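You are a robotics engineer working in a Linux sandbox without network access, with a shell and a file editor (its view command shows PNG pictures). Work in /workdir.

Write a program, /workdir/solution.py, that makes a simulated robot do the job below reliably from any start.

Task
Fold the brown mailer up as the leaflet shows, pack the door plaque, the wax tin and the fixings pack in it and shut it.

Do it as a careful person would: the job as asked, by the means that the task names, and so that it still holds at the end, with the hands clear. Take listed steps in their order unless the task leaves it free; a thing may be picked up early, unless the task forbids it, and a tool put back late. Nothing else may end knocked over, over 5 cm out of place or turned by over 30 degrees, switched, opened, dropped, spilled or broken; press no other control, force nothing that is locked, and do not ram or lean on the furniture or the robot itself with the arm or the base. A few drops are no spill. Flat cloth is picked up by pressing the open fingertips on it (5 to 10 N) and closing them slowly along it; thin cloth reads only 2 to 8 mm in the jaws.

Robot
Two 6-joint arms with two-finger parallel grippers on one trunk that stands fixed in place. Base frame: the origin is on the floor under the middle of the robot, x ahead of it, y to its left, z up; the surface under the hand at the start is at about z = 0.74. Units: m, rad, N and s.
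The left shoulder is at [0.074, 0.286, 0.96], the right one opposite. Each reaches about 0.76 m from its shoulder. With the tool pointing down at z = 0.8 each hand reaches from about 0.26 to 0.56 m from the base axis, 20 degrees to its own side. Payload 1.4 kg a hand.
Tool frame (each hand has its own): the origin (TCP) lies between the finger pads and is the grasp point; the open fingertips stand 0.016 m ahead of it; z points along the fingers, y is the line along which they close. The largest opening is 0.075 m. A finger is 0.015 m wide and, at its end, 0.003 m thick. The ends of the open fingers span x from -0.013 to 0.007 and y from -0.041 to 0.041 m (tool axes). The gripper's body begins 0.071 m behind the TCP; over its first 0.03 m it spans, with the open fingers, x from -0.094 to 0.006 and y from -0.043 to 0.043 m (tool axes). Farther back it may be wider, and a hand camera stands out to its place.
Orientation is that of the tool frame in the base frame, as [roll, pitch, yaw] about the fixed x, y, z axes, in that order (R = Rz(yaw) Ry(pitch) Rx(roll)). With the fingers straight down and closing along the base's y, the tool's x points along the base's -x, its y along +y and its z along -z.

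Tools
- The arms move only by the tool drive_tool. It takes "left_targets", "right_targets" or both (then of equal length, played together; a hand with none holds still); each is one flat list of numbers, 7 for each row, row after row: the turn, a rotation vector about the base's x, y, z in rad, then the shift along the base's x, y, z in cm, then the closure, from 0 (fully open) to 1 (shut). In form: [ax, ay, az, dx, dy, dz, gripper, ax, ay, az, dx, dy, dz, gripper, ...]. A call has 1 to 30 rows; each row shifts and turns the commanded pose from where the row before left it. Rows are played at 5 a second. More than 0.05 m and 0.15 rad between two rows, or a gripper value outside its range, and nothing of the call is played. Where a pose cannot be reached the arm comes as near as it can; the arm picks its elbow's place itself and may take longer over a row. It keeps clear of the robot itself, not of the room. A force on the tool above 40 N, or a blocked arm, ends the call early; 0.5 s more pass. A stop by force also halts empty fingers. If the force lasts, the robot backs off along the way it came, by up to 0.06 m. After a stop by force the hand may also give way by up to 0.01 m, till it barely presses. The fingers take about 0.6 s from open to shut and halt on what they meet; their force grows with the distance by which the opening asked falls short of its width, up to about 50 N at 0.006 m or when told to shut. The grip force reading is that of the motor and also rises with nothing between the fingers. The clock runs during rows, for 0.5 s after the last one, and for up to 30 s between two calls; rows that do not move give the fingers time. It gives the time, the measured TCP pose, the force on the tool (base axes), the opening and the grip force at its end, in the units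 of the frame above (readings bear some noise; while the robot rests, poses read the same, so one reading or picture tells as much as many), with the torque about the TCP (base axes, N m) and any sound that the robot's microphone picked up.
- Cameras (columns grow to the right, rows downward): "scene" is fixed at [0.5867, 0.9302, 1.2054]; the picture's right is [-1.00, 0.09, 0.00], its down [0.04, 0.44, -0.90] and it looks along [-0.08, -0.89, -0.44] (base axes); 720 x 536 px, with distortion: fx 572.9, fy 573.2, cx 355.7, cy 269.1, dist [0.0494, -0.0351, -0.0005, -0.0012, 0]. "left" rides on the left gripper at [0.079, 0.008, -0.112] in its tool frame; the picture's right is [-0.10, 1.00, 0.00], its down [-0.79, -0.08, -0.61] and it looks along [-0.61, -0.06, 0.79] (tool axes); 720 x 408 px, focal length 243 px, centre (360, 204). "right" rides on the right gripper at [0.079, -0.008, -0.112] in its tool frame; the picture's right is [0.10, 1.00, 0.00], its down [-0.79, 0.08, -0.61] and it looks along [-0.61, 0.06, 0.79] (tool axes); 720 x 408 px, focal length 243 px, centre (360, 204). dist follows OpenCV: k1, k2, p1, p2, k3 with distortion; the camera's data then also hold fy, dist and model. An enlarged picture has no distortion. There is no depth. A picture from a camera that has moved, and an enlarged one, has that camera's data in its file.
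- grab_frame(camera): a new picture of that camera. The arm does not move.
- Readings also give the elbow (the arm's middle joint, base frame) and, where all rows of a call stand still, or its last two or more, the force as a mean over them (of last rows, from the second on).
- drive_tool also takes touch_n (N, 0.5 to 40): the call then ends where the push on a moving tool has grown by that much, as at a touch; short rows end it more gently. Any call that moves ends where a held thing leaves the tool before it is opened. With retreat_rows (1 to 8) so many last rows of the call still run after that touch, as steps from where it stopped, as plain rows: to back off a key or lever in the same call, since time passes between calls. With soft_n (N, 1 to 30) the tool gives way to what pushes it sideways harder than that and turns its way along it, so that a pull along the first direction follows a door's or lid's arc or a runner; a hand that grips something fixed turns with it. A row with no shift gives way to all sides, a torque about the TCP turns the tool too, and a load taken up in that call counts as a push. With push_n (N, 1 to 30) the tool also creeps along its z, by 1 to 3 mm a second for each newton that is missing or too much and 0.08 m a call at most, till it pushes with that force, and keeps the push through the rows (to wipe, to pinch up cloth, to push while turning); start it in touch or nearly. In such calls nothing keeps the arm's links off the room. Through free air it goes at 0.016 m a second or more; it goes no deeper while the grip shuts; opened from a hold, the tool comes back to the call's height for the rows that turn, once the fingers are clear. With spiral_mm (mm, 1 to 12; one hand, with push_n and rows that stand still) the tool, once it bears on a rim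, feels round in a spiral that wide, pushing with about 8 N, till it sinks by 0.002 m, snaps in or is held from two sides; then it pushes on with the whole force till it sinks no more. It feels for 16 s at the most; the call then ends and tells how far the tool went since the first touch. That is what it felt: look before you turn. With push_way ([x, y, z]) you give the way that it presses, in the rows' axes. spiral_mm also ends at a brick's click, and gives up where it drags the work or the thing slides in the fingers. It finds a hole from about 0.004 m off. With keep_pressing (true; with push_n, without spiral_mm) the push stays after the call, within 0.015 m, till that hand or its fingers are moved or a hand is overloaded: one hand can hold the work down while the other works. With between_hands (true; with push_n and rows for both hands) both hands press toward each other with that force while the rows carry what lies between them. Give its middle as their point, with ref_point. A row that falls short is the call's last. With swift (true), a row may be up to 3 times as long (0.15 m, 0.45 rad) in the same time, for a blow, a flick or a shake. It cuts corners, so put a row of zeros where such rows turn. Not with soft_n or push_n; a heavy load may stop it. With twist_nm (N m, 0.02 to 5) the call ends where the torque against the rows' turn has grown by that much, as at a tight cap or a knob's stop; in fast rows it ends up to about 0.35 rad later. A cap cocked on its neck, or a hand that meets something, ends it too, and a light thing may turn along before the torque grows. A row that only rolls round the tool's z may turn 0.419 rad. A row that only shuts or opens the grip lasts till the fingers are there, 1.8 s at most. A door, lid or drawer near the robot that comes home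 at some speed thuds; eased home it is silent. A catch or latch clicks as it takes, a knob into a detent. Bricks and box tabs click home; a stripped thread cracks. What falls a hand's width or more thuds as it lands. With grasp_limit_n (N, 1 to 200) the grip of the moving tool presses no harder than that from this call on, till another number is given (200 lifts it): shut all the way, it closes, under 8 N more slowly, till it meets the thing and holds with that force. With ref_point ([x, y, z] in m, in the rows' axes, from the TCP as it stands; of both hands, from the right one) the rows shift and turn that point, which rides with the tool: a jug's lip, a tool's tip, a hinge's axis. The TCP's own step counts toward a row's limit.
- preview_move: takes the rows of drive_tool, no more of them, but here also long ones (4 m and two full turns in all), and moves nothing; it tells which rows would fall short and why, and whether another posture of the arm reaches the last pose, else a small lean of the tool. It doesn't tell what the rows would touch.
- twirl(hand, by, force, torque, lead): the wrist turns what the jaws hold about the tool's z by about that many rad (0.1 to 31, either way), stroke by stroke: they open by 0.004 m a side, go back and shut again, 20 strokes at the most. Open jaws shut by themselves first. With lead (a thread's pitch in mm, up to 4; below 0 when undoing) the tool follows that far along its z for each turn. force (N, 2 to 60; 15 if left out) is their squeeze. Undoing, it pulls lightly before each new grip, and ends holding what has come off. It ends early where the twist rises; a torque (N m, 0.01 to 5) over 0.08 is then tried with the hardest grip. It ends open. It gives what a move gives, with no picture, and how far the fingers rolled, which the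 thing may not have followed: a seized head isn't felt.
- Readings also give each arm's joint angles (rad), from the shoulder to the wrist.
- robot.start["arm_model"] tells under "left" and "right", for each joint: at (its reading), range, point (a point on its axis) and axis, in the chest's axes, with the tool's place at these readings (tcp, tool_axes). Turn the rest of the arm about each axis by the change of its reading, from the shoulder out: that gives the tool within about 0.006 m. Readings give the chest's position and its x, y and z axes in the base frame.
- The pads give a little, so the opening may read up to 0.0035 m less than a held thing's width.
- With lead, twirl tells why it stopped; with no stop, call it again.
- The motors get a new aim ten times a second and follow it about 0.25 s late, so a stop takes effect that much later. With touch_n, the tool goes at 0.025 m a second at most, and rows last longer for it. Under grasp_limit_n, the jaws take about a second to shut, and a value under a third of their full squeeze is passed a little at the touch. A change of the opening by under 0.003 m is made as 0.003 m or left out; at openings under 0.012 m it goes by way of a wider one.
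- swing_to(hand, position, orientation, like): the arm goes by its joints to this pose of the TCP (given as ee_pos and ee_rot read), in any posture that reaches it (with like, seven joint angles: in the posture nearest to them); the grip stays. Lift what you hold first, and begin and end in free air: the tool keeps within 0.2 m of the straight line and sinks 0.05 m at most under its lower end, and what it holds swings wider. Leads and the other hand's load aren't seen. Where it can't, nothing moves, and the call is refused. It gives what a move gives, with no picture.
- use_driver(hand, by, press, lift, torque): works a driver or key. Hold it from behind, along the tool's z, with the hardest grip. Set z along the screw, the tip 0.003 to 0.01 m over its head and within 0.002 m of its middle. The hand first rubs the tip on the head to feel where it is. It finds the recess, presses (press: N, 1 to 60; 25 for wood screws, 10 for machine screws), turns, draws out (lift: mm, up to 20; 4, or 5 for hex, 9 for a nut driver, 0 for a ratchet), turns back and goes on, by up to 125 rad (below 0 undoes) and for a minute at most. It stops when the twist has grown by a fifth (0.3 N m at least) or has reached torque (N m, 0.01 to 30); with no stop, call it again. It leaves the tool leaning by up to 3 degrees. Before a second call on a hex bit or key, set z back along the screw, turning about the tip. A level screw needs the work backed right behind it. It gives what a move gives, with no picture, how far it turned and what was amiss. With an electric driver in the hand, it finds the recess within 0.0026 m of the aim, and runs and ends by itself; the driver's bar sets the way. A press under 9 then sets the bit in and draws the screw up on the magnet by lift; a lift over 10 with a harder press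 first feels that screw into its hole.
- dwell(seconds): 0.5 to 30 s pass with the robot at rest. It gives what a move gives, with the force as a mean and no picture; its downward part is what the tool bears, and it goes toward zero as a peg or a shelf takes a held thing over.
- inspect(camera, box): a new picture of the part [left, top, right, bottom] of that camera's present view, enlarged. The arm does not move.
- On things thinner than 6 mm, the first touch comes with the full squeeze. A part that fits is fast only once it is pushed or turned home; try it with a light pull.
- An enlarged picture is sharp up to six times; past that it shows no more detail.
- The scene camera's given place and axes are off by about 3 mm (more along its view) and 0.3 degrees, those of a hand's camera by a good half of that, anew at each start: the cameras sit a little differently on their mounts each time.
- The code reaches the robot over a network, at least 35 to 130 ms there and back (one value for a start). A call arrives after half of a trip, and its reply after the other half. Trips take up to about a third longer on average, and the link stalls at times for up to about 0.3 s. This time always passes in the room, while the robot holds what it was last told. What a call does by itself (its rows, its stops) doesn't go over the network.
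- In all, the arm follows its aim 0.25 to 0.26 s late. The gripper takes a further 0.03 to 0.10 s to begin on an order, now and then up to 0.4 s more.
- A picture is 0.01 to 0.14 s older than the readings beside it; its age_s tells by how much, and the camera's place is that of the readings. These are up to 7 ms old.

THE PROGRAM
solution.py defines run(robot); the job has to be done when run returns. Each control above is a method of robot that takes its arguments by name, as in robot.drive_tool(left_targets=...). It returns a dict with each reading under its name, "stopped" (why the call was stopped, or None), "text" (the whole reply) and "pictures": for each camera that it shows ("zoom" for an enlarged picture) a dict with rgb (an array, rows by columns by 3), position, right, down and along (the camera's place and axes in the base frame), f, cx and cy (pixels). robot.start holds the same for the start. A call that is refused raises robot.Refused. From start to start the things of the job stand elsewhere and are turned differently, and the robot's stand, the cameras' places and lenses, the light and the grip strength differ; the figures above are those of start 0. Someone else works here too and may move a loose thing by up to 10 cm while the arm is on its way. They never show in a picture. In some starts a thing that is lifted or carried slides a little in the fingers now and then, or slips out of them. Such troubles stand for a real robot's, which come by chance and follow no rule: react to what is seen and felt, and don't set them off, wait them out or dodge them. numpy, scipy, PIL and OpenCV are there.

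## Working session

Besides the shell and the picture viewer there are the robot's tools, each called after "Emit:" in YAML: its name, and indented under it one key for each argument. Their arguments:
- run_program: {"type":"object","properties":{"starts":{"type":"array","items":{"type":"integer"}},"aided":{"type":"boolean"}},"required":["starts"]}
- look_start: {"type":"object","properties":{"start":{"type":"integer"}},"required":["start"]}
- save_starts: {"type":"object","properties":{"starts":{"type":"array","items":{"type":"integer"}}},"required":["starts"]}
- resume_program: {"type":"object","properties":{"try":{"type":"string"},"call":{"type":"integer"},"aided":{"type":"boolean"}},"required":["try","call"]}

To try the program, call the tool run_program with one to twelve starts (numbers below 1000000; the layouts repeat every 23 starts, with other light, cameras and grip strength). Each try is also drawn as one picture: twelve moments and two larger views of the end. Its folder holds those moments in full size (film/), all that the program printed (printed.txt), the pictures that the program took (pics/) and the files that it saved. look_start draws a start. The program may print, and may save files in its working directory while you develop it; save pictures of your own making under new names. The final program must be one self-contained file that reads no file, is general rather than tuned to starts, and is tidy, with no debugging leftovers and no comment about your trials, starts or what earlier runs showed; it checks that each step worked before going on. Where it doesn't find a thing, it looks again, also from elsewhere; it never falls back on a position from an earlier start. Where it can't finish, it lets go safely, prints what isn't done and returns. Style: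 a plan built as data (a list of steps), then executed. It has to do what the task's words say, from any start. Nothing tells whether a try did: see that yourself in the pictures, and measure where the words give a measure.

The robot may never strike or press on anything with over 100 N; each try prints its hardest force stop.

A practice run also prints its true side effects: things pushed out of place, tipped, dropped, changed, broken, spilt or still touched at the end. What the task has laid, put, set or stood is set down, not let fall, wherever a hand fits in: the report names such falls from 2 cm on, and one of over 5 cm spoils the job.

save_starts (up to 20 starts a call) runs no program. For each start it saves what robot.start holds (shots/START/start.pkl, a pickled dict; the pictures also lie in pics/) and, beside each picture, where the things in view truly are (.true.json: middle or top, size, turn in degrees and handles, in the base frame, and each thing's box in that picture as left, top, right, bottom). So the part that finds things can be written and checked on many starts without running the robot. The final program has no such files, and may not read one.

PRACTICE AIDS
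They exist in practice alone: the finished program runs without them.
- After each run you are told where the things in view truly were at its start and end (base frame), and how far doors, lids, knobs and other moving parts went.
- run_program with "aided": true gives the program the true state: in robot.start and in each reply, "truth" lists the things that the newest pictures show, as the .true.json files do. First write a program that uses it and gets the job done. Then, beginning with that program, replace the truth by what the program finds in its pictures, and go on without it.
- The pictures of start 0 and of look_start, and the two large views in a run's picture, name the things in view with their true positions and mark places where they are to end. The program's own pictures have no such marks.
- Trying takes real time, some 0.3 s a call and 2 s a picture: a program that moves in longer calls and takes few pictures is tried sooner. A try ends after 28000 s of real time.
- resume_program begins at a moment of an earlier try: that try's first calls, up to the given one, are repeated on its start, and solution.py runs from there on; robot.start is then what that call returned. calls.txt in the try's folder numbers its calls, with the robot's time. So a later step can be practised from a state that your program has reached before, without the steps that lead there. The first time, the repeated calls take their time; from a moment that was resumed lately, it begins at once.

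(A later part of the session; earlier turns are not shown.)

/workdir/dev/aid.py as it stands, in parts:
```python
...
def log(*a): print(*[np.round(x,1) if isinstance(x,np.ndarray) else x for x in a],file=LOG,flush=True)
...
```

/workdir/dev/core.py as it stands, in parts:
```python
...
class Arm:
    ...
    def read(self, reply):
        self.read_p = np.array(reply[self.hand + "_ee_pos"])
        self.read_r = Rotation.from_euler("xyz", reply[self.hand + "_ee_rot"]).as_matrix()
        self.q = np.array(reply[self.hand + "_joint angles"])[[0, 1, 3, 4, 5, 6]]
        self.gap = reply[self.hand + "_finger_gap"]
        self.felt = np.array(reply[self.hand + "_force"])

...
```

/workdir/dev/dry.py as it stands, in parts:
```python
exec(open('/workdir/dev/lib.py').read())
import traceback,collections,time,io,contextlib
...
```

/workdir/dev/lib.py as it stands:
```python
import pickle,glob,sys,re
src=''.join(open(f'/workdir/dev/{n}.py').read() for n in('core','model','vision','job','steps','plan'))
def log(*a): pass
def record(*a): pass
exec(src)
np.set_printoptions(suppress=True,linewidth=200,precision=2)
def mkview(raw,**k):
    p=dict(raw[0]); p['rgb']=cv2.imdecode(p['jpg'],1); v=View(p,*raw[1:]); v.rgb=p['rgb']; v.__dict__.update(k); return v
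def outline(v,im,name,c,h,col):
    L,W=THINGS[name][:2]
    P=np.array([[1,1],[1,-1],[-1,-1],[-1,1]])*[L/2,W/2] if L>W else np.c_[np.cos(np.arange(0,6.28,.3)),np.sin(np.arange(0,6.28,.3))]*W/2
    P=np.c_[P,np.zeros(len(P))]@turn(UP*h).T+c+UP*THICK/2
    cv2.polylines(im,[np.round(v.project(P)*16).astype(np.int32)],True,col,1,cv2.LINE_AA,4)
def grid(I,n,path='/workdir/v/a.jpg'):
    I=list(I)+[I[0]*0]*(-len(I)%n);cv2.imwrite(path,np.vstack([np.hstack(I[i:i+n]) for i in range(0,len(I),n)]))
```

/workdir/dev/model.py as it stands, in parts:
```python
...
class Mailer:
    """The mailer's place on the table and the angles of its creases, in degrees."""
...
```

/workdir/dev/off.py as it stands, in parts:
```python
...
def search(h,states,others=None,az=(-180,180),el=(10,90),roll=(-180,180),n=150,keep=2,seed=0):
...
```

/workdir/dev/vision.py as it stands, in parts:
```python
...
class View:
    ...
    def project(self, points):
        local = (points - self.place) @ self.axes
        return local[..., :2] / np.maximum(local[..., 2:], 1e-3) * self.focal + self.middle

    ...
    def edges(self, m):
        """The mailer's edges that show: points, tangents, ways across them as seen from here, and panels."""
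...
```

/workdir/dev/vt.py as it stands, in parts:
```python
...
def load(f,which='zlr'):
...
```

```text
truly, parts that move: brown mailer right front ear turns from 90 (shut) to 0 (open) degrees: -0 at the start, -0 to 145.9 on the way, 89.6 at the end; brown mailer left front ear turns from 90 (shut) to 0 (open) degrees: -0 at the start, -0 to 137.8 on the way, 89.6 at the end; brown mailer front wall turns from 90 (shut) to 0 (open) degrees: 0 at the start, 0 to 129.1 on the way, 89.3 at the end; brown mailer right outer wall turns from 90 (shut) to 0 (open) degrees: 0 at the start, 0 to 89.9 on the way, 89.7 at the end; brown mailer right wall top turns from 90 (shut) to 0 (open) degrees: 0 at the start, 0 to 98.8 on the way, 82.7 at the end; brown mailer left outer wall turns from 90 (shut) to 0 (open) degrees: 0 at the start, 0 to 90.3 on the way, 89.7 at the end; brown mailer right inner wall turns from 90 (shut) to 0 (open) degrees: 0 at the start, 0 to 105.9 on the way, 96.7 at the end; brown mailer left wall top turns from 90 (shut) to 0 (open) degrees: 0 at the start, 0 to 99.2 on the way, 81.4 at the end
The mailer is folded, packed and shut.

start 63: the program ran to its end; ended at 506 s after 292 calls; force stops 0; side effects: none; picture: runs/086_start63/film.png
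truly, at the start (base frame, m): brown mailer middle [0.462, 0.28, 0.741], turned -83.0 degrees; door plaque middle [0.399, -0.049, 0.765], turned -101.0 degrees; brown mailer inside top [0.466, 0.28, 0.743], turned -83.0 degrees; wax tin middle [0.476, -0.069, 0.765], turned -104.0 degrees; fixings pack middle [0.554, -0.089, 0.765], turned -109.0 degrees; brown mailer front wall middle [0.36, 0.267, 0.741], turned to 0.0 degrees (shut 90.0, open 0.0); brown mailer right front ear middle [0.378, 0.133, 0.741], turned to -0.0 degrees (shut 90.0, open 0.0); brown mailer right outer wall middle [0.48, 0.136, 0.741], turned to 0.0 degrees (shut 90.0, open 0.0); brown mailer left front ear middle [0.344, 0.401, 0.741], turned to -0.0 degrees (shut 90.0, open 0.0); brown mailer right wall top middle [0.485, 0.096, 0.741], turned to 0.0 degrees (shut 90.0, open 0.0); brown mailer right inner wall middle [0.49, 0.057, 0.741], turned to 0.0 degrees (shut 90.0, open 0.0); brown mailer left outer wall middle [0.443, 0.423, 0.741], turned to 0.0 degrees (shut 90.0, open 0.0); brown mailer back wall middle [0.564, 0.293, 0.741], turned to -0.0 degrees (shut 90.0, open 0.0); brown mailer right back ear middle [0.58, 0.159, 0.741], turned to 0.0 degrees (shut 90.0, open 0.0); brown mailer left wall top middle [0.438, 0.463, 0.741], turned to 0.0 degrees (shut 90.0, open 0.0); brown mailer left back ear middle [0.546, 0.426, 0.741], turned to 0.0 degrees (shut 90.0, open 0.0)
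truly, at the end (base frame, m): brown mailer middle [0.438, 0.247, 0.741], turned -9.0 degrees; door plaque middle [0.398, -0.05, 0.765], turned -101.0 degrees; brown mailer inside top [0.439, 0.251, 0.743], turned -9.0 degrees; wax tin middle [0.476, -0.069, 0.765], turned -104.0 degrees; fixings pack middle [0.554, -0.089, 0.765], turned -109.0 degrees; brown mailer left lid wing middle [0.329, 0.351, 0.879], turned to 0.0 degrees (shut 90.0, open 0.0); brown mailer tuck flap middle [0.454, 0.343, 0.975], turned to 1.4 degrees (shut 90.0, open 0.0); brown mailer lid middle [0.452, 0.331, 0.878], turned to 0.7 degrees (shut 90.0, open 0.0); brown mailer left back ear middle [0.319, 0.347, 0.775], turned to -15.0 degrees (shut 90.0, open 0.0); brown mailer back wall middle [0.45, 0.318, 0.778], turned to 81.7 degrees (shut 90.0, open 0.0); order board middle [0.476, -0.069, 0.748], turned -104.0 degrees; brown mailer left wall top middle [0.256, 0.277, 0.741], turned to -0.1 degrees (shut 90.0, open 0.0); brown mailer left outer wall middle [0.295, 0.27, 0.741], turned to -0.0 degrees (shut 90.0, open 0.0); brown mailer left inner wall middle [0.217, 0.283, 0.741], turned to -0.0 degrees (shut 90.0, open 0.0); brown mailer right lid wing middle [0.575, 0.311, 0.879], turned to 0.0 degrees (shut 90.0, open 0.0); brown mailer left front ear middle [0.29, 0.176, 0.763], turned to -0.0 degrees (shut 90.0, open 0.0)
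truly, parts that move: brown mailer front wall turns from 90 (shut) to 0 (open) degrees: 0 at the start, 0 to 95 on the way, 38.4 at the end; brown mailer right front ear turns from 90 (shut) to 0 (open) degrees: -0 at the start, -0 to -0 on the way, 0 at the end; brown mailer right outer wall turns from 90 (shut) to 0 (open) degrees: 0 at the start, 0 to 3.6 on the way, 0 at the end; brown mailer left front ear turns from 90 (shut) to 0 (open) degrees: -0 at the start, -0 to -0 on the way, -0 at the end; brown mailer right wall top turns from 90 (shut) to 0 (open) degrees: 0 at the start, 0 to 0 on the way, -0 at the end; brown mailer right inner wall turns from 90 (shut) to 0 (open) degrees: 0 at the start, 0 to 0 on the way, 0 at the end; brown mailer left outer wall turns from 90 (shut) to 0 (open) degrees: 0 at the start, -0.3 to 0 on the way, -0 at the end; brown mailer back wall turns from 90 (shut) to 0 (open) degrees: -0 at the start, -0 to 148.1 on the way, 81.7 at the end
Not done: fold the front wall up; turn the mailer; fold the left back ear in; fold the left front ear in; fold the right back ear in; fold the right front ear in; make room on the right; raise the right side wall; bring the mailer to the middle; raise the left side wall; draw the back wall upright; roll the left inner wall down; roll the right inner wall down; pack the door plaque; pack the wax tin; pack the fixings pack; set the box straight; fold the left wing; fold the right wing; fold the tuck; turn the box; shut the lid; take the hands clear
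```

```bash
cd /workdir; python3 sum.py 086 8 | cut -c1-150
```

```text
41 (L18) t1105 low0.6 The mailer is folded, packed and shut.
  pack the fixings pack (from 477): TROUBLE stopped in row 5 (right hand): the held thing left the tool; the commanded pose is now the measured one
  retry 1 pack the fixings pack (from 477)
  shut the lid: see#632 0.71 s165/233 l72/98 r27/34 lid=90~0.79 tuck=81~0.63 err [-2,5] 0.1 tuck-8 LW-4
42 (L19) t1051 low0.65 Not done: shut the lid; take the hands clear
  shut the lid: see#592 0.68 s110/159 l66/92 r21/29 lid=82~0.75 tuck=90~0.67 err [2,2] 0.4 lid-9
  shut the lid (from 560): GAVE UP shut the lid
43 (L20) t409 low0.69 Not done: fold the front wall up; turn the mailer; fold the left back 
  retry 1 fold the front wall up (from 178)
  retry 2 fold the front wall up (from 178)
  fold the front wall up (from 178): GAVE UP fold the front wall up
44 (L21) t1080 low0.65 The mailer is folded, packed and shut.
  retry 1 bend the lid off the table (from 121)
45 (L22) t1048 low0.55 The mailer is folded, packed and shut.
47 (L1) t1099 low0.61 The mailer is folded, packed and shut.
  pack the fixings pack (from 473): TROUBLE stopped in row 5 (right hand): the held thing left the tool; the commanded pose is now the measured one
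  retry 1 pack the fixings pack (from 473)
48 (L2) t827 low0.03 Not done: roll the left inner wall down; roll the right inner wall dow
  retry 1 bend the lid off the table (from 136)
  roll the left inner wall down (from 387): TROUBLE the left tabs do not click
  roll the left inner wa: see#448 0.04 s17/258 l2/48 r2/146  err [8,-277] -40.2 front+6 back-14 tuck+5 RFE-5 LFE-12 LBE-12 LO-41
  roll the left inner wa: see#453 0.08 s15/169 l18/157 r2/118  err [164,-125] 19.6 front+6 back+11 RFE+7 LFE-14 LO-25
  roll the left inner wa: see#458 0.06 s16/181 l17/154 r1/159  err [166,-125] 27.7 back+18 RBE+11 LFE-4 LBE-8 LO-17
  retry 1 roll the left inner wall down (from 387)
  roll the left inner wa: see#463 0.03 s1/165 l9/78 r3/141  err [69,-255] -46.2 front+12 back+14 tuck-12 RFE-3 LFE-4 LBE-32 LO-22
  roll the left inner wa: see#468 0.08 s17/177 l16/143 r4/161  err [166,-143] 12.5 front+3 LBE-8 LO-26
52 (L6) t1167 low0.63 The mailer is folded, packed and shut.
  pack the fixings pack (from 463): TROUBLE stopped in row 1 (left hand): the held thing left the tool; the commanded pose is now the measured one
  retry 1 pack the fixings pack (from 463)
57 (L11) t1070 low0.66 The mailer is folded, packed and shut.
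58 (L12) t1162 low0.57 The mailer is folded, packed and shut.
  retry 1 bend the lid off the table (from 161)
  fold the left back ear in (from 289): TROUBLE the left hand finds no free way
  retry 1 fold the left back ear in (from 289)
62 (L16) t1132 low0.63 The mailer is folded, packed and shut.
  retry 1 fold the left wing (from 481)
  retry 2 fold the left wing (from 481)
63 (L17) t490 low0.45 Not done: fold the front wall up; turn the mailer; fold the left back 
  lay the blank out: see#88 0.45 s122/261  err [-5,-1] 0.2 
  raise the back wall: see#180 0.49 s104/250 l37/57 r45/63 back=44~0.35 err [-4,1] -0.0 
  retry 1 fold the front wall up (from 225)
  retry 2 fold the front wall up (from 225)
  fold the front wall up (from 225): GAVE UP fold the front wall up
```

```bash
cd /workdir && for s in 43 63; do grep -A12 '== fold the front wall up $' runs/086_start$s/log.txt | cut -c1-170; echo; done; for s in 41 42 44 45 47 48 52 57 58 62; do grep -A4 '== fold the front wall up $' runs/086_start$s/log.txt | grep -E 'held' | cut -c1-170; done
```

```text
== fold the front wall up 
#182 t307 hold L[-72,6,-2] e[-5,-1,-4] F[0,0,19] | front=18 back=81 LBE=-12 | 420,214,-24.8  
#185 t316 table R[25,-152,-2] e[0,-1,-1] F[-1,-3,4] | front=18 back=81 LBE=-12 | 420,214,-24.8  
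#192 t336 held L[-72,2,-2] e[-2,7,-4] F[0,1,20] R[14,-73,22] e[3,-12,-19] F[3,-4,-4] | front=73 back=80 LBE=-12 | 432,238,-12.3  
   see#198 0.73 s219/285 l79/111 r56/77 front=48~0.69 err [-2,-1] -0.1 
#198 t342 free R[-13,-166,78] e[0,-1,-4] F[1,2,-1] | front=49 back=80 tuck=1 LBE=-12 | 432,238,-12.0  
== fold the front wall up 1
#202 t349 hold L[-70,6,-2] e[-4,0,-4] F[1,0,20] | front=49 back=80 LBE=-12 | 432,238,-12.3  
#210 t369 held L[-70,7,-2] e[-4,0,-4] F[1,-1,22] R[26,-32,38] e[0,-1,-3] F[2,3,-1] | front=49 back=80 LBE=-12 | 432,238,-12.0  
   see#216 0.72 s212/283 l88/122 r54/73 front=48~0.72 err [-2,-1] -0.2 
#216 t375 free R[23,-140,76] e[-2,-3,-6] F[1,1,-2] | front=49 back=80 tuck=1 LBE=-12 | 432,238,-12.0  
== fold the front wall up 2
#221 t382 hold L[-70,4,-2] e[-4,-3,-4] F[1,2,20] | front=49 back=80 LBE=-12 | 432,238,-12.0  

== fold the front wall up 
#230 t386 hold L[-73,4,-1] e[-5,-2,-4] F[1,-1,20] | front=18 back=83 LBE=-15 | 427,221,-22.0  
#233 t395 table R[22,-153,-2] e[-1,-1,0] F[0,-1,4] | front=18 back=83 LBE=-15 | 427,221,-22.0  
#240 t415 held L[-73,0,-1] e[-1,7,-4] F[1,1,19] R[12,-74,23] e[2,-11,-18] F[1,-4,-4] | front=77 back=82 LBE=-15 | 438,247,-9.3  
   see#246 0.65 s162/277 l84/109 r60/77 front=51~0.74 err [-3,-2] -0.4 
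#246 t422 free R[-17,-168,79] e[-2,-1,-3] F[1,1,0] | front=51 back=82 tuck=1 LBE=-15 | 438,247,-9.0  
== fold the front wall up 1
#250 t428 hold L[-73,5,-2] e[-5,-1,-4] F[0,0,20] | front=51 back=82 LBE=-15 | 438,247,-9.0  
#258 t448 held L[-73,5,-2] e[-5,0,-4] F[0,-1,21] R[15,-44,3] e[-10,-12,-38] F[1,2,-1] | front=33 back=82 LBE=-15 | 438,247,-9.3  
   see#264 0.64 s162/277 l92/120 r64/86 front=38~0.69 err [-3,-2] -0.5 
#264 t455 free R[24,-138,78] e[0,1,-4] F[2,1,0] | front=38 back=82 tuck=1 LBE=-15 | 438,247,-9.0  
== fold the front wall up 2
#268 t462 hold L[-72,7,-1] e[-5,1,-4] F[0,-1,18] | front=38 back=82 LBE=-15 | 438,247,-9.0  

#243 t407 held L[-70,10,0] e[-3,-1,-3] F[-1,1,22] R[24,-30,40] e[1,1,-1] F[0,-4,3] | front=129 back=83 LBE=-16 | 423,213,-21.7  
#222 t377 held L[-68,7,-2] e[-3,-2,-5] F[0,-1,20] R[27,-37,38] e[2,-2,-4] F[1,-3,1] | front=128 back=84 LBE=-13 | 425,228,-20.6  
#219 t384 held L[-69,9,1] e[-4,0,-2] F[1,0,23] R[28,-29,43] e[1,1,1] F[1,0,1] | front=131 back=82 lid=-2 LBE=-14 | 416,214,-24.3  
#210 t380 held L[-70,12,0] e[-4,0,-3] F[0,1,23] R[24,-28,40] e[0,1,-2] F[0,-3,2] | front=129 back=83 LBE=-19 | 419,210,-20.3  
#235 t399 held L[-73,9,0] e[-4,-1,-2] F[1,1,23] R[23,-28,41] e[0,-1,-1] F[1,0,1] | front=132 back=83 LBE=-14 | 424,214,-22.8  
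#242 t422 held L[-65,7,1] e[-5,-1,-2] F[-2,1,24] R[34,-28,44] e[2,1,3] F[0,-2,2] | front=131 back=82 lid=-5 LBE=-22 | 413,210,-23.6  
#232 t409 held L[-65,4,0] e[-4,1,-3] F[1,0,23] R[28,-37,41] e[0,1,0] F[1,0,0] | front=130 back=83 lid=1 LBE=-13 | 423,226,-20.3  
#224 t377 held L[-72,-2,-2] e[-4,-1,-5] F[1,0,20] R[21,-40,41] e[0,3,-1] F[1,-3,1] | front=128 back=82 lid=1 LBE=-13 | 428,232,-19.1  
#266 t445 held L[-73,5,0] e[-5,-1,-2] F[1,0,24] R[24,-34,42] e[0,0,0] F[0,-2,1] | front=130 back=83 lid=-4 LBE=-22 | 422,211,-22.2  
#200 t370 held L[-63,0,0] e[-4,-1,-2] F[0,0,23] R[33,-41,42] e[1,0,0] F[0,1,2] | front=128 back=86 lid=-3 LBE=-19 | 424,237,-21.9  
```

```bash
cd /workdir && ls runs/086_start43/film/; sed -n '200,212p' runs/086_start43/calls.txt | cut -c1-220; grep -n -A12 'def fold_front' bak/dev_083/steps.py | cut -c1-140; grep -A40 '== roll the left inner wall down $' runs/086_start48/log.txt | cut -c1-200 | head -34
```

```text
00_0s.png
01_29s.png
02_48s.png
03_71s.png
04_94s.png
05_113s.png
06_153s.png
07_184s.png
08_234s.png
09_296s.png
10_356s.png
11_425s.png
200 345.8 s swing_to
201 346.8 s dwell
202 348.8 s drive_tool
203 350.4 s drive_tool
204 351.1 s swing_to
205 356.3 s drive_tool
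206 357.3 s dwell
207 358.3 s drive_tool
208 359.2 s drive_tool
209 360.2 s drive_tool
210 368.8 s dwell
211 370.7 s drive_tool
212 372.5 s drive_tool
209:    def fold_front(self):
210-        body, m, arm = self.body, self.mailer, self.body.arms["right"]
211-
212-        def axes(angle):
213-            return m.tool(95, np.interp(angle, [60, 138], [29, 48]), 90)
214-
215-        self.pin("left", (-40, 8), m.tool(15, 82, 15), 22, (-0.02, -0.01, 0.1), above=0.03)
216-        start = m.at([55, -152, 16])
217-        self.fly("right", start, axes(0))
218-        if m.angles["front"] < 30:
219-            body.move(right=[Way(np.r_[start[:2], TABLE], step=0.004), Way(force=-UP * 2.5), Way()])
220-            self.note("table", "right")
221-            low = np.r_[start[:2], arm.pose()[0][2] + 0.006]
== roll the left inner wall down 
#390 t744 upright L[-130,10,112] e[7,-6,0] F[-2,2,-1] gap55.9/0N | front=86 RFE=85 RBE=87 RO=44 LFE=90 LBE=90 LO=90 LT=3 LI=3 | 395,176,-90.3  
#391 t747 82 L[-86,0,76] e[1,-10,-8] F[-1,0,2] gap55.9/0N | front=86 back=87 RFE=85 RBE=87 RO=44 LFE=90 LBE=90 LO=90 LT=81 LI=12 | 395,176,-90.3  
#392 t750 32 L[-94,11,27] e[0,-3,-2] F[0,-1,2] gap32.1/1N | front=86 back=87 RFE=85 RBE=86 RO=44 LFE=90 LBE=90 LO=90 LT=99 LI=56 | 395,176,-90.5  
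#394 t753 shut L[-101,12,28] e[4,-1,0] F[-3,-3,7] gap16.1/42N | front=86 back=87 RFE=85 RBE=86 RO=44 LFE=90 LBE=90 LO=90 LT=76 LI=95 | 395,175,-90.8  
#397 t757 shut L[-106,13,24] e[0,-1,-4] F[1,1,-4] gap8.6/37N | front=86 back=86 RFE=85 RBE=86 RO=44 LFE=90 LBE=90 LO=90 LT=69 LI=111 | 395,175,-90.5  
#400 t762 palm L[-106,10,19] e[0,-4,6] F[0,-10,31] gap8.6/37N | front=86 back=86 RFE=85 RBE=86 RO=44 LFE=90 LBE=90 LO=90 LT=72 LI=108 | 395,175,-90.5  
#401 t765 palm L[-106,9,19] e[0,-4,6] F[0,-9,30] gap8.6/38N | front=86 back=86 RFE=85 RBE=86 RO=44 LFE=90 LBE=90 LO=90 LT=73 LI=107 | 395,175,-90.8  
#402 t767 palm L[-106,10,19] e[0,-4,6] F[0,-10,29] gap8.7/37N | front=86 back=86 RFE=85 RBE=86 RO=44 LFE=90 LBE=90 LO=90 LT=75 LI=105 | 395,175,-90.8  
   !#403 heard: click, click
#405 t772 shut L[-106,12,28] e[0,-2,0] F[-1,-1,0] gap8.6/55N | front=86 back=87 RFE=85 RBE=86 RO=44 LFE=90 LBE=90 LO=90 LT=82 LI=99 | 395,175,-90.5  
#408 t777 palm L[-106,11,13] e[0,-2,0] F[0,2,18] gap9.3/5N | front=86 back=88 RFE=85 RBE=86 RO=44 LFE=90 LBE=90 LO=90 LT=83 LI=97 | 395,175,-90.8  
#409 t780 palm L[-106,11,13] e[0,-2,0] F[1,1,18] gap9.3/6N | front=86 back=88 RFE=85 RBE=86 RO=44 LFE=90 LBE=90 LO=90 LT=84 LI=97 | 395,175,-90.8  
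#410 t782 palm L[-106,11,13] e[0,-3,0] F[0,1,18] gap9.3/6N | front=86 back=88 RFE=85 RBE=86 RO=44 LFE=90 LBE=90 LO=90 LT=84 LI=96 | 395,175,-90.8  
#413 t787 shut L[-106,12,31] e[-1,-2,3] F[0,1,0] gap8.6/55N | front=87 back=88 RFE=85 RBE=86 RO=44 LFE=90 LBE=90 LO=90 LT=84 LI=96 | 395,175,-90.8  
#416 t792 palm L[-107,9,12] e[-1,-3,-1] F[1,0,19] gap9.3/4N | front=86 back=88 RFE=85 RBE=86 RO=44 LFE=90 LBE=90 LO=90 LT=88 LI=93 | 396,175,-90.8  
#417 t795 palm L[-107,9,12] e[-1,-3,-1] F[1,1,20] gap9.3/5N | front=86 back=88 RFE=85 RBE=86 RO=44 LFE=90 LBE=90 LO=90 LT=88 LI=92 | 396,175,-90.8  
#418 t797 palm L[-107,9,12] e[-1,-3,-1] F[1,1,20] gap9.3/5N | front=86 back=88 RFE=85 RBE=86 RO=44 LFE=90 LBE=90 LO=90 LT=88 LI=92 | 396,175,-90.8  
#421 t802 shut L[-106,12,28] e[0,-2,0] F[-1,-1,0] gap8.6/55N | front=88 back=88 RFE=85 RBE=86 RO=44 LFE=90 LBE=90 LO=90 LT=89 LI=92 | 395,175,-90.8 tilt1 
#424 t807 palm L[-105,9,11] e[-1,-5,-2] F[0,0,22] gap9.3/4N | front=86 back=88 RFE=85 RBE=86 RO=44 LFE=90 LBE=90 LO=90 LT=90 LI=90 | 395,176,-90.8  
#425 t810 palm L[-105,9,11] e[-1,-5,-2] F[-1,0,22] gap9.3/4N | front=86 back=88 RFE=85 RBE=86 RO=44 LFE=90 LBE=90 LO=90 LT=90 LI=90 | 395,176,-90.8  
#426 t812 palm L[-105,9,11] e[-1,-5,-2] F[0,0,23] gap9.3/4N | front=86 back=88 RFE=85 RBE=86 RO=44 LFE=90 LBE=90 LO=90 LT=90 LI=90 | 395,176,-90.8  
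#429 t816 shut L[-105,10,26] e[0,-3,-2] F[0,0,0] gap8.6/55N | front=88 back=88 RFE=85 RBE=86 RO=44 LFE=90 LBE=90 LO=90 LT=90 LI=90 | 395,176,-90.8 tilt2 
#432 t822 palm L[-104,6,11] e[0,-6,-2] F[-1,0,23] gap9.3/5N | front=86 back=88 RFE=85 RBE=86 RO=44 LFE=90 LBE=90 LO=90 LT=90 LI=90 | 396,176,-90.8  
#433 t824 palm L[-104,6,11] e[0,-6,-2] F[-1,0,25] gap9.3/5N | front=86 back=88 RFE=85 RBE=86 RO=44 LFE=90 LBE=90 LO=90 LT=90 LI=90 | 396,176,-90.8  
#434 t827 palm L[-104,6,11] e[0,-6,-2] F[-1,-1,25] gap9.3/5N | front=86 back=88 RFE=85 RBE=86 RO=44 LFE=90 LBE=90 LO=90 LT=90 LI=90 | 396,176,-90.8  
TROUBLE the left tabs do not click
   see#448 0.04 s17/258 l2/48 r2/146  err [8,-277] -40.2 front+6 back-14 tuck+5 RFE-5 LFE-12 LBE-12 LO-41
   see#453 0.08 s15/169 l18/157 r2/118  err [164,-125] 19.6 front+6 back+11 RFE+7 LFE-14 LO-25
   see#458 0.06 s16/181 l17/154 r1/159  err [166,-125] 27.7 back+18 RBE+11 LFE-4 LBE-8 LO-17
== roll the left inner wall down 1
   see#463 0.03 s1/165 l9/78 r3/141  err [69,-255] -46.2 front+12 back+14 tuck-12 RFE-3 LFE-4 LBE-32 LO-22
   see#468 0.08 s17/177 l16/143 r4/161  err [166,-143] 12.5 front+3 LBE-8 LO-26
   see#473 0.08 s17/184 l17/143 r4/155  err [163,-145] 14.3 front+7 RBE-13 LBE-15 LO-26
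```

```bash
cd /workdir && cat dev/vt.py | head -30; grep -A30 '== shut the lid' runs/086_start42/log.txt | cut -c1-170 | tail -22
```

```text
import pickle,glob,sys,time,copy
for f in ('core','model','vision'): exec(open(f'/workdir/dev/{f}.py').read())
np.set_printoptions(suppress=True,linewidth=200,precision=1)
ST=pickle.load(open('/workdir/shots/0/start.pkl','rb')); ARMS={h:Arm(h,ST) for h in HANDS}
def abbr(p): return ''.join(w[0] for w in p.split()).upper() if ' ' in p else p
def load(f,which='zlr'):
    d=pickle.load(open(f,'rb')); B=[]
    for h in HANDS:
        a=ARMS[h]; a.error=d['arms'][h]['error']; c,r=a.balls(d['arms'][h]['q'][None],d['arms'][h]['gap']); B.append((c[0],r))
    balls=np.vstack([b[0] for b in B]),np.concatenate([b[1] for b in B]); V=[]
    for k,p in d['pics'].items():
        if k[0] not in which: continue
        p['rgb']=cv2.imdecode(p['jpg'],1)
        V.append(View(p,*(camera_of(p) if k=='zoom' else d['arms'][k]['cam']),*balls)); V[-1].doubt=np.repeat((.003,.005) if k=='zoom' else (.002,.006),3); V[-1].rgb=p['rgb']; V[-1].name=k
    return d,Mailer(*d['m']),V
def draw(m,v):
    im=np.ascontiguousarray(v.rgb[:,:,::-1].astype('u1')); P=v.edges(m)[0]
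    for x in v.project(P): cv2.circle(im,tuple(int(t) for t in np.round(x*16)),14,(0,255,0),-1,cv2.LINE_AA,4)
    o=np.zeros((540,720,3),'u1'); o[:im.shape[0],:im.shape[1]]=im[:540,:720]; return o
def jitter(m,rg,k=1):
    A={p:a+k*rg.normal()*(1 if abs(a)<1 else 2 if p in('lid','tuck') else 5) for p,a in m.angles.items()}; A['base']=0
    return Mailer(m.centre[:2]+rg.normal(size=2)*.005*k,m.yaw+rg.normal()*1.5*k,A)
def doubts(m): return {**{p:1.5 if abs(a)<1 else 4 if p in('lid','tuck') else 7 for p,a in m.angles.items()},'place':.008,'yaw':2.5}
def err(e,m): return f"{(e.centre-m.centre)[:2]*1000} {e.yaw-m.yaw:.1f} "+' '.join(f"{abbr(p)}{e.angles[p]-a:+.0f}" for p,a in m.angles.items() if abs(e.angles[p]-a)>2.5)
if __name__=='__main__':
    rg=np.random.default_rng(0)
    for f in sorted(glob.glob(sys.argv[1]))[-int(sys.argv[2]):]:
        d,m,V=load(f,sys.argv[3]); t=time.time(); F=Fit(jitter(m,rg),V,doubts(m))
        print(f[-8:-4],d['tag'][:8],err(F.m,m),f'| {F.score:.0f} {F.overall:.2f} {time.time()-t:.1f}s')
== shut the lid 
   see#568 0.70 s94/129 l105/150 r64/88  err [3,3] 0.2 
#568 t1009 free R[0,81,22] e[1,2,-4] F[3,-1,10] gap59.7/0N | front=90 back=89 LW=89 | 375,139,-96.9  
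#573 t1019 (np.float64(-0.5081239862385774), np.float64(59.77228943802781)) L[-5,67,231] e[-1,-2,0] F[1,2,1] gap61.8/0N | back=89 tuck=63 RW=88 LW=89 | 375,139,-97.0  
#574 t1021 (18, 78) L[-3,18,193] e[0,-3,-6] F[1,2,2] gap58.8/0N | back=91 lid=18 tuck=81 RW=88 LW=89 | 375,139,-97.0  
#575 t1022 (28, 96) L[-4,-1,164] e[0,-4,-6] F[1,1,2] gap55.8/0N | back=91 lid=29 tuck=96 RW=88 LW=89 | 375,139,-97.0  
#576 t1024 (37, 110) L[-4,-19,141] e[-1,-7,-9] F[0,-1,3] gap48.9/1N | front=90 back=91 lid=41 tuck=102 RW=88 LW=89 | 380,139,-97.0  
#577 t1025 (45, 120) L[-5,-21,130] e[-2,-4,-4] F[0,-3,5] gap42.9/2N | front=90 back=91 lid=47 tuck=112 RW=88 LW=89 | 380,139,-97.0  
#578 t1026 (54, 120) L[-5,-26,115] e[-2,-1,-6] F[0,-3,4] gap43.2/1N | front=90 back=91 lid=56 tuck=116 RW=89 LW=89 | 380,139,-97.0  
#579 t1028 (62, 61) L[-5,-30,105] e[-2,1,-1] F[1,-3,4] gap43.5/2N | front=90 back=91 lid=62 tuck=116 RW=89 LW=89 | 380,138,-97.0  
#580 t1029 (70, 59) L[-5,-33,97] e[-1,3,2] F[-1,-5,5] gap43.5/3N | front=90 back=91 lid=66 tuck=115 RW=89 LW=89 | 380,138,-97.0  
#581 t1030 (76, 64) L[-5,-35,91] e[-1,6,4] F[-2,-3,3] gap45.6/4N | front=90 back=91 lid=69 tuck=112 RW=89 LW=89 | 381,138,-96.0  
#582 t1031 (80, 76) L[-4,-39,86] e[0,8,0] F[-2,-1,3] gap48.6/0N | front=90 back=91 lid=75 tuck=101 RW=89 LW=89 | 381,138,-96.0  
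#583 t1033 (84, 86) L[-2,-45,80] e[2,3,-3] F[0,1,0] gap58.8/1N | front=90 back=91 lid=82 tuck=97 RW=89 LW=89 | 377,138,-97.0  
#584 t1034 (90, 86) L[0,-49,70] e[4,-1,-4] F[1,1,3] gap62.1/0N | front=89 back=91 lid=89 tuck=90 RW=89 LW=89 | 374,138,-97.0  
#585 t1035 (90, 86) L[0,-50,67] e[4,-3,-7] F[0,1,7] gap62.1/1N | front=89 back=91 lid=91 tuck=89 RW=89 LW=89 | 373,138,-97.0  
   see#592 0.68 s110/159 l66/92 r21/29 lid=82~0.75 tuck=90~0.67 err [2,2] 0.4 lid-9
#592 t1051 free L[-3,-50,134] e[2,-3,-1] F[0,0,-1] gap61.8/0N | front=89 back=91 lid=91 tuck=89 RW=89 LW=89 | 373,138,-97.0  
GAVE UP shut the lid
```

```bash
cd /workdir && cat > dev/t6.py <<'E'
exec(open('/workdir/dev/lib.py').read())
def loadlook(f):
    d=pickle.load(open(f,'rb')); V=[mkview(raw,name=n,doubt=db,loaded=l,q=q) for n,raw,db,l,q in d['views']]
    return d,V,*[Mailer(*d[k]) for k in('m','fit','guess')]
def draw(m,v,w=480):
    im=np.ascontiguousarray(v.rgb[:,:,::-1].astype('u1')); P=v.edges(m)[0]
    for x in v.project(P): cv2.circle(im,tuple(int(t) for t in np.round(x*16)),18,(0,255,0),-1,cv2.LINE_AA,4)
    s=min(w/im.shape[1],w*.75/im.shape[0]); im=cv2.resize(im,None,fx=s,fy=s,interpolation=cv2.INTER_AREA)
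    o=np.zeros((w*3//4,w,3),'u1'); o[:im.shape[0],:im.shape[1]]=im[:w*3//4,:w]; return o
if __name__=='__main__':
    I=[]
    for f in sys.argv[1:]:
        d,V,m,fit,g=loadlook(f); I+=[draw(fit,v) for v in V]+[draw(fit,V[0])*0]*(3-len(V))
    grid(I,3)
E
python3 dev/t6.py runs/086_start42/look0592.pkl
```

```text
(no output)
```

View /workdir/v/a.jpg

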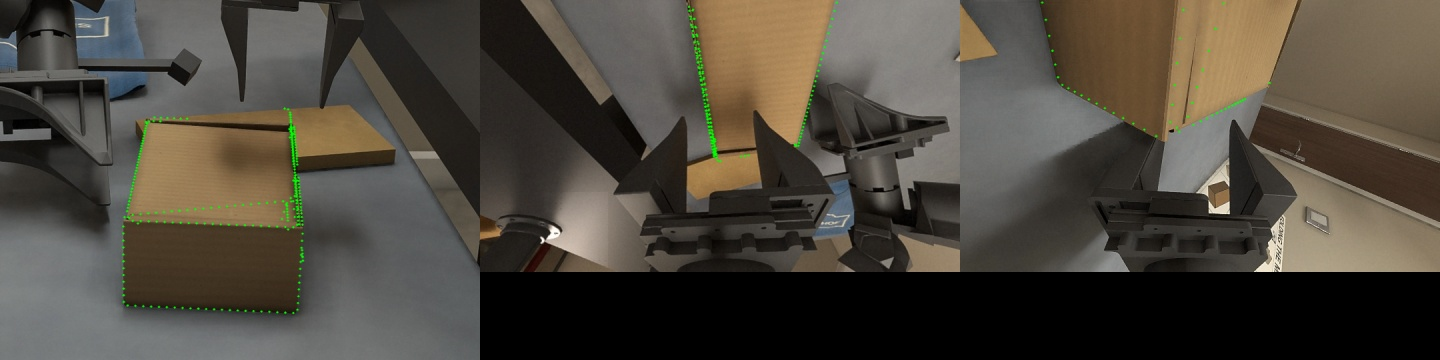

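```bash
cd /workdir && grep -A22 '== fold the left wing $' runs/086_start62/log.txt | cut -c1-150; echo; grep -A9 '== fold the left back ear in $' runs/086_start58/log.txt | cut -c1-170; echo; grep -B5 -A8 'TROUBLE' runs/086_start52/log.txt | cut -c1-150; echo; for s in 41 44 45 47 52 57 58; do grep -A5 '== fold the left wing $' runs/086_start$s/log.txt | grep -E ' (135|held) ' | cut -c1-110 | sed 's/front=[0-9]* //;s/F\[[^]]*\]//' | tr '\n' ' '; echo; done
```

```text
== fold the left wing 
   see#483 0.67 s143/199 r61/94  err [2,-7] 0.5 
#486 t917 behind L[-140,125,127] e[-1,-1,-1] F[1,-2,0] gap62.3/0N | front=90 back=89 lid=-3 | 385,157,-87.0  
#487 t923 135 L[-74,86,145] e[-3,12,2] F[-3,3,0] gap62.1/0N | front=91 lid=12 LW=19 | 375,140,-88.0  
#489 t931 held L[-58,77,143] e[-2,4,-1] F[-3,2,0] gap28.6/0N | front=91 lid=10 LW=20 | 375,140,-88.0  
   see#493 0.64 s74/106 l63/93 r54/89 LW=16~0.61 err [3,-8] -0.2 
#493 t934 free L[-122,80,139] e[1,3,2] F[2,0,0] gap47.2/0N | front=91 lid=5 LW=17 | 376,147,-85.8  
== fold the left wing 1
   see#496 0.64 s74/109 l64/93 r54/88  err [3,-7] -0.1 
#499 t940 behind L[-140,109,137] e[1,0,1] F[1,-3,0] gap62.3/0N | front=91 back=91 lid=2 LW=16 | 377,148,-87.0  
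#500 t945 135 L[-59,51,146] e[1,6,5] F[-2,0,0] gap62.3/0N | front=91 LW=40 | 381,142,-88.0  
#502 t954 held L[-60,48,147] e[-7,9,6] F[-4,3,1] gap29.4/3N | front=91 lid=4 LW=34 | 384,135,-90.0  
   see#506 0.65 s53/74 l74/115 r63/95 LW=35~0.62 err [3,-7] 0.1 
#506 t956 free L[-124,40,136] e[0,1,0] F[1,-2,0] gap46.5/0N | front=90 LW=36 | 385,139,-88.2  
== fold the left wing 2
   see#509 0.65 s53/74 l76/115 r63/96  err [3,-7] 0.0 
#515 t967 behind L[-138,116,134] e[1,-1,0] F[0,1,-1] gap61.6/0N | front=90 back=91 lid=2 LW=36 | 385,140,-88.0  
#516 t973 135 L[-53,57,141] e[0,4,-1] F[-1,1,-1] gap61.7/1N | front=90 lid=-2 LW=134 | 386,140,-89.0  
#518 t981 held L[-42,53,141] e[-3,1,-1] F[-3,2,0] gap29.1/1N | front=90 lid=1 LW=154 | 386,139,-89.0  
   see#522 0.65 s64/94 l85/125 r64/97 LW=90~0.72 err [2,-7] 0.2 
#522 t984 free L[-114,53,137] e[0,1,0] F[1,-2,0] gap47.5/0N | front=90 LW=91 | 387,140,-88.7  
SAVED 522
== fold the right wing 

== fold the left back ear in 
#294 t486 hold R[76,-11,-8] e[5,-5,-10] F[5,-2,19] | front=76 back=78 lid=-5 RBE=-22 | 395,315,-87.9  
TROUBLE the left hand finds no free way
   see#307 0.69 s202/285 l70/93 r65/102  err [-3,0] 0.2 
== fold the left back ear in 1
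#311 t534 hold R[75,-11,-7] e[5,-4,-9] F[3,-2,18] | front=76 back=78 lid=-5 RBE=-22 | 395,314,-88.0  MISS 4
#320 t557 top L[-66,34,17] e[4,-1,-2] F[-1,0,0] | front=76 back=80 RBE=-22 LBE=145 | 395,314,-87.9  
   see#324 0.70 s155/224 l75/99 r61/84 LBE=85~0.65 err [-3,1] 0.2 
#324 t560 free L[-143,19,49] e[0,1,0] F[1,0,-2] | front=76 RBE=-22 LBE=85 | 395,314,-87.9  
SAVED 324

grasp fixings pack left 260 36 -4.0 [ 1.2  1.2  0.8  0.6  1.2 -0.4]
   thing#479 fixings pack 0.87 [233,-299,765] err [3,-7,0] 3
#480 t901 board L[489,-158,22] e[-1,2,2] F[-1,1,8] gap63.8/0N | RT=84 RI=96 | 392,190,-90.0  
#482 t906 grasp L[487,-158,26] e[-2,1,3] F[-1,0,0] gap40.9/12N | RT=84 RI=96 | 392,190,-90.0  
   !#484 stopped in row 1 (left hand): the held thing left the tool; the commanded pose is now the measured one
TROUBLE stopped in row 1 (left hand): the held thing left the tool; the commanded pose is now the measured one
   see#497 0.68 s113/155 l25/32 r65/102  err [1,-5] -0.5 
== pack the fixings pack 1
   see#500 0.66 s114/162 l25/32 r66/104  err [1,-5] -0.5 
   thing#503 fixings pack 0.72 [236,-297,765] err [4,-3,0] -1
grasp fixings pack left 261 36 -4.0 [ 1.2  1.2  0.8  0.6  1.2 -0.4]
   thing#514 fixings pack 0.92 [233,-304,765] err [1,-10,0] 2
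#515 t961 board L[493,-157,22] e[-1,2,2] F[-1,0,4] gap63.4/0N | RT=84 RI=96 | 392,190,-90.0  
#517 t965 grasp L[491,-157,25] e[-3,2,2] F[1,1,0] gap41.2/14N | RT=84 RI=96 | 392,190,-90.0  

#547 t954 135 L[-72,56,144] e[1,3,0]  gap62.1/0N | lid=-4 tuck=1 LW=128 | 390,138,-88.0   #549 t963 held L[-63,52,143] e[-3,1,0]  gap29.4/0N | tuck=1 LW=149 | 391,137,-88.0   
#503 t930 135 L[-70,64,140] e[0,4,-3]  gap62.4/1N | lid=-3 tuck=1 RT=84 RI=96 LW=132 | 386, #505 t938 held L[-57,57,140] e[-1,-1,-4]  gap29.3/1N | lid=-1 tuck=1 RT=84 RI=96 LW=151 | 38 
#490 t898 135 L[-71,64,142] e[0,4,-2]  gap62.2/0N | lid=-3 tuck=1 RT=84 RI=96 LW=132 | 388, #492 t906 held L[-59,57,141] e[-3,0,-2]  gap27.7/0N | tuck=1 RT=84 RI=96 LW=153 | 389,138,-8 
#541 t950 135 L[-71,56,141] e[-1,3,-2]  gap62.7/0N | lid=-3 tuck=1 LW=130 | 391,138,-88.0   #543 t958 held L[-60,52,141] e[-4,0,-2]  gap28.4/0N | tuck=1 LW=151 | 391,137,-88.0   
#546 t1018 135 L[-61,60,141] e[-1,3,-2]  gap61.7/0N | lid=-3 tuck=1 RT=84 RI=96 LW=131 | 38 #548 t1026 held L[-45,55,141] e[0,-1,-2]  gap27.9/1N | tuck=1 RT=84 RI=96 LW=154 | 386,147, 
#519 t921 135 L[-60,56,141] e[1,2,-2]  gap62.3/0N | lid=-4 LW=132 | 392,148,-88.0   #521 t929 held L[-47,51,141] e[-1,-1,-2]  gap28.7/1N | LW=152 | 392,148,-88.0   
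#572 t1015 135 L[-69,62,142] e[0,2,-2]  gap62.6/0N | lid=-4 LW=129 LT=85 | 389,142,-88.0   #574 t1022 held L[-58,55,141] e[-3,-2,-2]  gap29.2/1N | lid=-1 LW=149 LT=85 | 390,141,-88.0 
```

```bash
cd /workdir && python3 - <<'E'
import re,glob,numpy as np
for f in sorted(glob.glob('runs/08[236]_*/log.txt')):
    last=None;step='';out=[]
    for l in open(f):
        if l.startswith('=='): step=l[3:].strip()
        m=re.search(r'^#(\d+) t\d+ (\S+) .*\| (\d+),(\d+),(-?[\d.]+)',l)
        if m:
            p=np.array([float(x) for x in m.groups()[2:]])
            if last is not None and m.group(2) not in('there','dragged') and (np.linalg.norm((p-last)[:2])>22 or abs(p-last)[2]>7) and 'crease the front' not in step: out.append(f'{step[:22]}#{m.group(1)}{m.group(2)}:{(p-last).round()}')
            last=p
    print(f[5:16],*out)
E
grep -h -A3 '^grasp' runs/086_*/log.txt | grep -c thing; grep -c '^grasp' runs/086_*/log.txt | tr '\n' ' '; grep -h thing runs/086_*/log.txt | awk '{print $2,$4}' | sort | awk '{a[$1]=a[$1]" "$2} END{for(k in a) print k,substr(a[k],1,60)}'
```

```text
082_start23
082_start26
082_start30
082_start31
082_start36
082_start40
083_start23
083_start26
086_start41
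086_start42
086_start43 fold the front wall up#192held:[12. 24. 12.]
086_start44
086_start45
086_start47
086_start48
086_start52
086_start57
086_start58
086_start62
086_start63 fold the front wall up#240held:[11. 26. 13.]
31
runs/086_start41/log.txt:4 runs/086_start42/log.txt:3 runs/086_start43/log.txt:0 runs/086_start44/log.txt:3 runs/086_start45/log.txt:3 runs/086_start47/log.txt:4 runs/086_start48/log.txt:0 runs/086_start52/log.txt:4 runs/086_start57/log.txt:3 runs/086_start58/log.txt:3 runs/086_start62/log.txt:4 runs/086_start63/log.txt:0 fixings  0.35 0.37 0.45 0.45 0.70 0.71 0.71 0.71 0.72 0.72 0.72 0.72
wax  0.16 0.16 0.16 0.16 0.65 0.80 0.81 0.84 0.86 0.86 0.87 0.87
stopped  row row row row row row row
door  0.32 0.38 0.44 0.45 0.51 0.51 0.52 0.55 0.55 0.56 0.61 0.61
```

```bash
cd /workdir && grep -H 'thing#' runs/086_*/log.txt | awk '$5<0.6' | sed 's/runs.086_start//;s/.log.txt: *thing//' | cut -c1-90; grep -A14 '== pack the door' runs/086_start62/log.txt | cut -c1-120; grep -h -A3 ' free ' runs/086_*/log.txt | grep -E '^      (door|wax|fix)' | sort | awk '{printf "%s%s%s/%s ",substr($1,1,1),$3,$4,$6}'; grep -h overhang runs/086_*/log.txt | awk '{printf "%s/%s ",$2,$3}'
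```

```text
41#451 door plaque 0.51 [405,231,751] err [7,3,0] 0
44#408 wax tin 0.16 [571,-141,765] err [75,23,0] 79
44#408 fixings pack 0.45 [786,-290,748] err [211,-140,-17] 52
44#436 wax tin 0.16 [569,-140,765] err [73,24,0] 79
44#436 fixings pack 0.45 [784,-289,748] err [209,-139,-17] 54
45#396 door plaque 0.44 [386,-223,765] err [2,-3,0] 1
45#399 door plaque 0.45 [382,-225,765] err [-2,-5,0] 2
47#448 door plaque 0.32 [451,224,751] err [66,-5,0] -3
52#418 door plaque 0.55 [390,-312,765] err [0,-7,0] 1
57#416 door plaque 0.55 [388,-176,765] err [3,-5,0] 0
57#416 wax tin 0.16 [567,-137,765] err [102,27,0] 85
57#416 fixings pack 0.35 [543,-164,765] err [-2,-7,0] 0
57#438 door plaque 0.56 [411,224,751] err [14,-7,0] 0
57#446 wax tin 0.16 [570,-135,765] err [105,29,0] 85
57#446 fixings pack 0.37 [543,-165,765] err [-2,-8,0] -1
58#481 door plaque 0.51 [381,-196,765] err [2,6,0] 0
62#390 door plaque 0.52 [311,-201,765] err [12,-4,0] 0
62#419 door plaque 0.38 [408,244,751] err [20,16,0] -88
== pack the door plaque 
   see#387 0.69 s177/227 l22/32 r62/107  err [2,-8] 0.5 
   thing#390 door plaque 0.52 [311,-201,765] err [12,-4,0] 0
   thing#390 wax tin 0.93 [333,-130,765] err [3,-7,0] 23
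   thing#390 fixings pack 0.72 [364,-55,765] err [3,-6,0] -1
grasp door plaque right 340 12 5 [0.4 0.3 2.4 0.3 1.6 0.7]
   thing#395 door plaque 0.79 [296,-202,765] err [-3,-5,0] 0
grasp door plaque right 340 4 6.0 [0.3 0.3 2.4 0.4 1.5 0.6]
   thing#404 door plaque 0.80 [295,-203,765] err [-4,-6,0] 0
#405 t791 board R[385,-95,20] e[1,-2,-1] F[-1,0,2] gap72.4/0N |  | 391,180,-90.5  
#407 t795 grasp R[385,-95,20] e[1,-2,-1] F[0,0,3] gap50.4/11N |  | 391,180,-90.5  
#410 t804 over R[-46,2,108] e[3,-1,-4] F[3,0,-1] gap49.7/15N | front=89 back=89 lid=-3 | 391,180,-91.0  
      door plaque  [-50,8,115] 81 tilt 31
overhang 0.75 12.4
#417 t813 down R[-43,-10,11] e[1,2,6] F[1,0,4] gap49.8/17N | front=89 back=89 lid=-3 | 391,180,-90.5  MISS 7
d[-47,11,10]90/0 d[-47,11,10]90/0 d[-47,11,10]90/0 d[-48,12,11]90/0 d[-49,-4,10]91/0 d[-49,3,10]-88/0 d[-51,-3,10]-89/0 d[-53,4,10]-89/0 d[-53,5,10]-89/0 d[-53,6,10]-89/0 d[-54,-8,10]-87/0 d[-54,6,10]87/0 d[-55,-3,10]91/0 d[-55,-3,10]91/0 d[-55,-7,10]-88/0 d[-55,-8,10]-87/0 d[-55,6,10]87/0 d[-55,7,10]86/0 d[-56,-3,10]91/0 d[-56,-8,10]-88/0 d[-56,3,10]-90/0 d[-56,4,10]270/0 d[-56,4,10]270/0 d[-56,6,10]87/0 d[-57,2,10]90/0 d[-57,3,10]90/0 d[-57,3,10]90/0 d[-57,4,10]-91/0 d[-58,3,10]90/0 d[-58,6,10]269/0 d[-58,6,10]269/0 d[-58,6,10]269/0 d[-59,-2,10]270/0 d[-59,-2,11]-91/0 d[-59,7,10]-91/0 d[-60,-2,10]-90/0 f[62,1,10]268/0 f[62,10,10]-91/0 f[62,11,10]268/0 f[62,12,10]269/0 f[62,2,10]-92/0 f[62,3,10]-91/0 f[62,4,10]-91/0 f[62,7,10]88/0 f[62,8,10]89/0 f[62,9,10]89/0 f[63,10,10]-91/0 f[63,11,10]-91/0 f[63,11,10]-92/0 f[63,15,10]-91/0 f[63,9,10]89/0 f[63,9,10]89/0 f[64,16,10]-91/0 f[64,9,10]88/0 w[1,5,10]108/0 w[1,5,10]109/0 w[10,3,10]77/0 w[3,5,10]3/0 w[3,5,10]3/0 w[3,6,10]15/0 w[3,7,10]-12/0 w[3,7,10]-13/0 w[4,2,10]23/0 w[4,4,10]-80/0 w[4,4,10]76/0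 w[4,6,10]15/0 w[4,7,10]10/0 w[4,8,10]10/0 w[5,3,10]23/0 w[5,4,10]-79/0 w[5,4,10]75/0 w[5,8,10]85/0 w[5,8,10]85/0 w[6,7,10]11/0 w[7,4,10]107/0 w[7,5,10]4/0 w[7,7,10]84/0 w[8,4,10]-79/0 w[9,1,10]24/0 w[9,5,10]11/0 w[9,6,10]-11/0 0.68/6.8 0.93/0.2 0.75/-2.6 0.7/-0.2 0.98/-2.4 0.77/0.0 0.62/-5.2 0.77/-4.0 0.81/-1.2 0.71/1.2 0.82/-0.2 0.75/-5.2 0.62/-11.5 0.91/-1.0 0.64/-8.9 0.71/-5.4 0.89/-5.2 0.8/-2.4 0.73/-0.1 0.85/0.4 0.7/-6.9 0.68/7.3 0.87/-0.2 0.75/-1.7 0.75/12.4 0.85/-0.3 0.68/-3.7 
```

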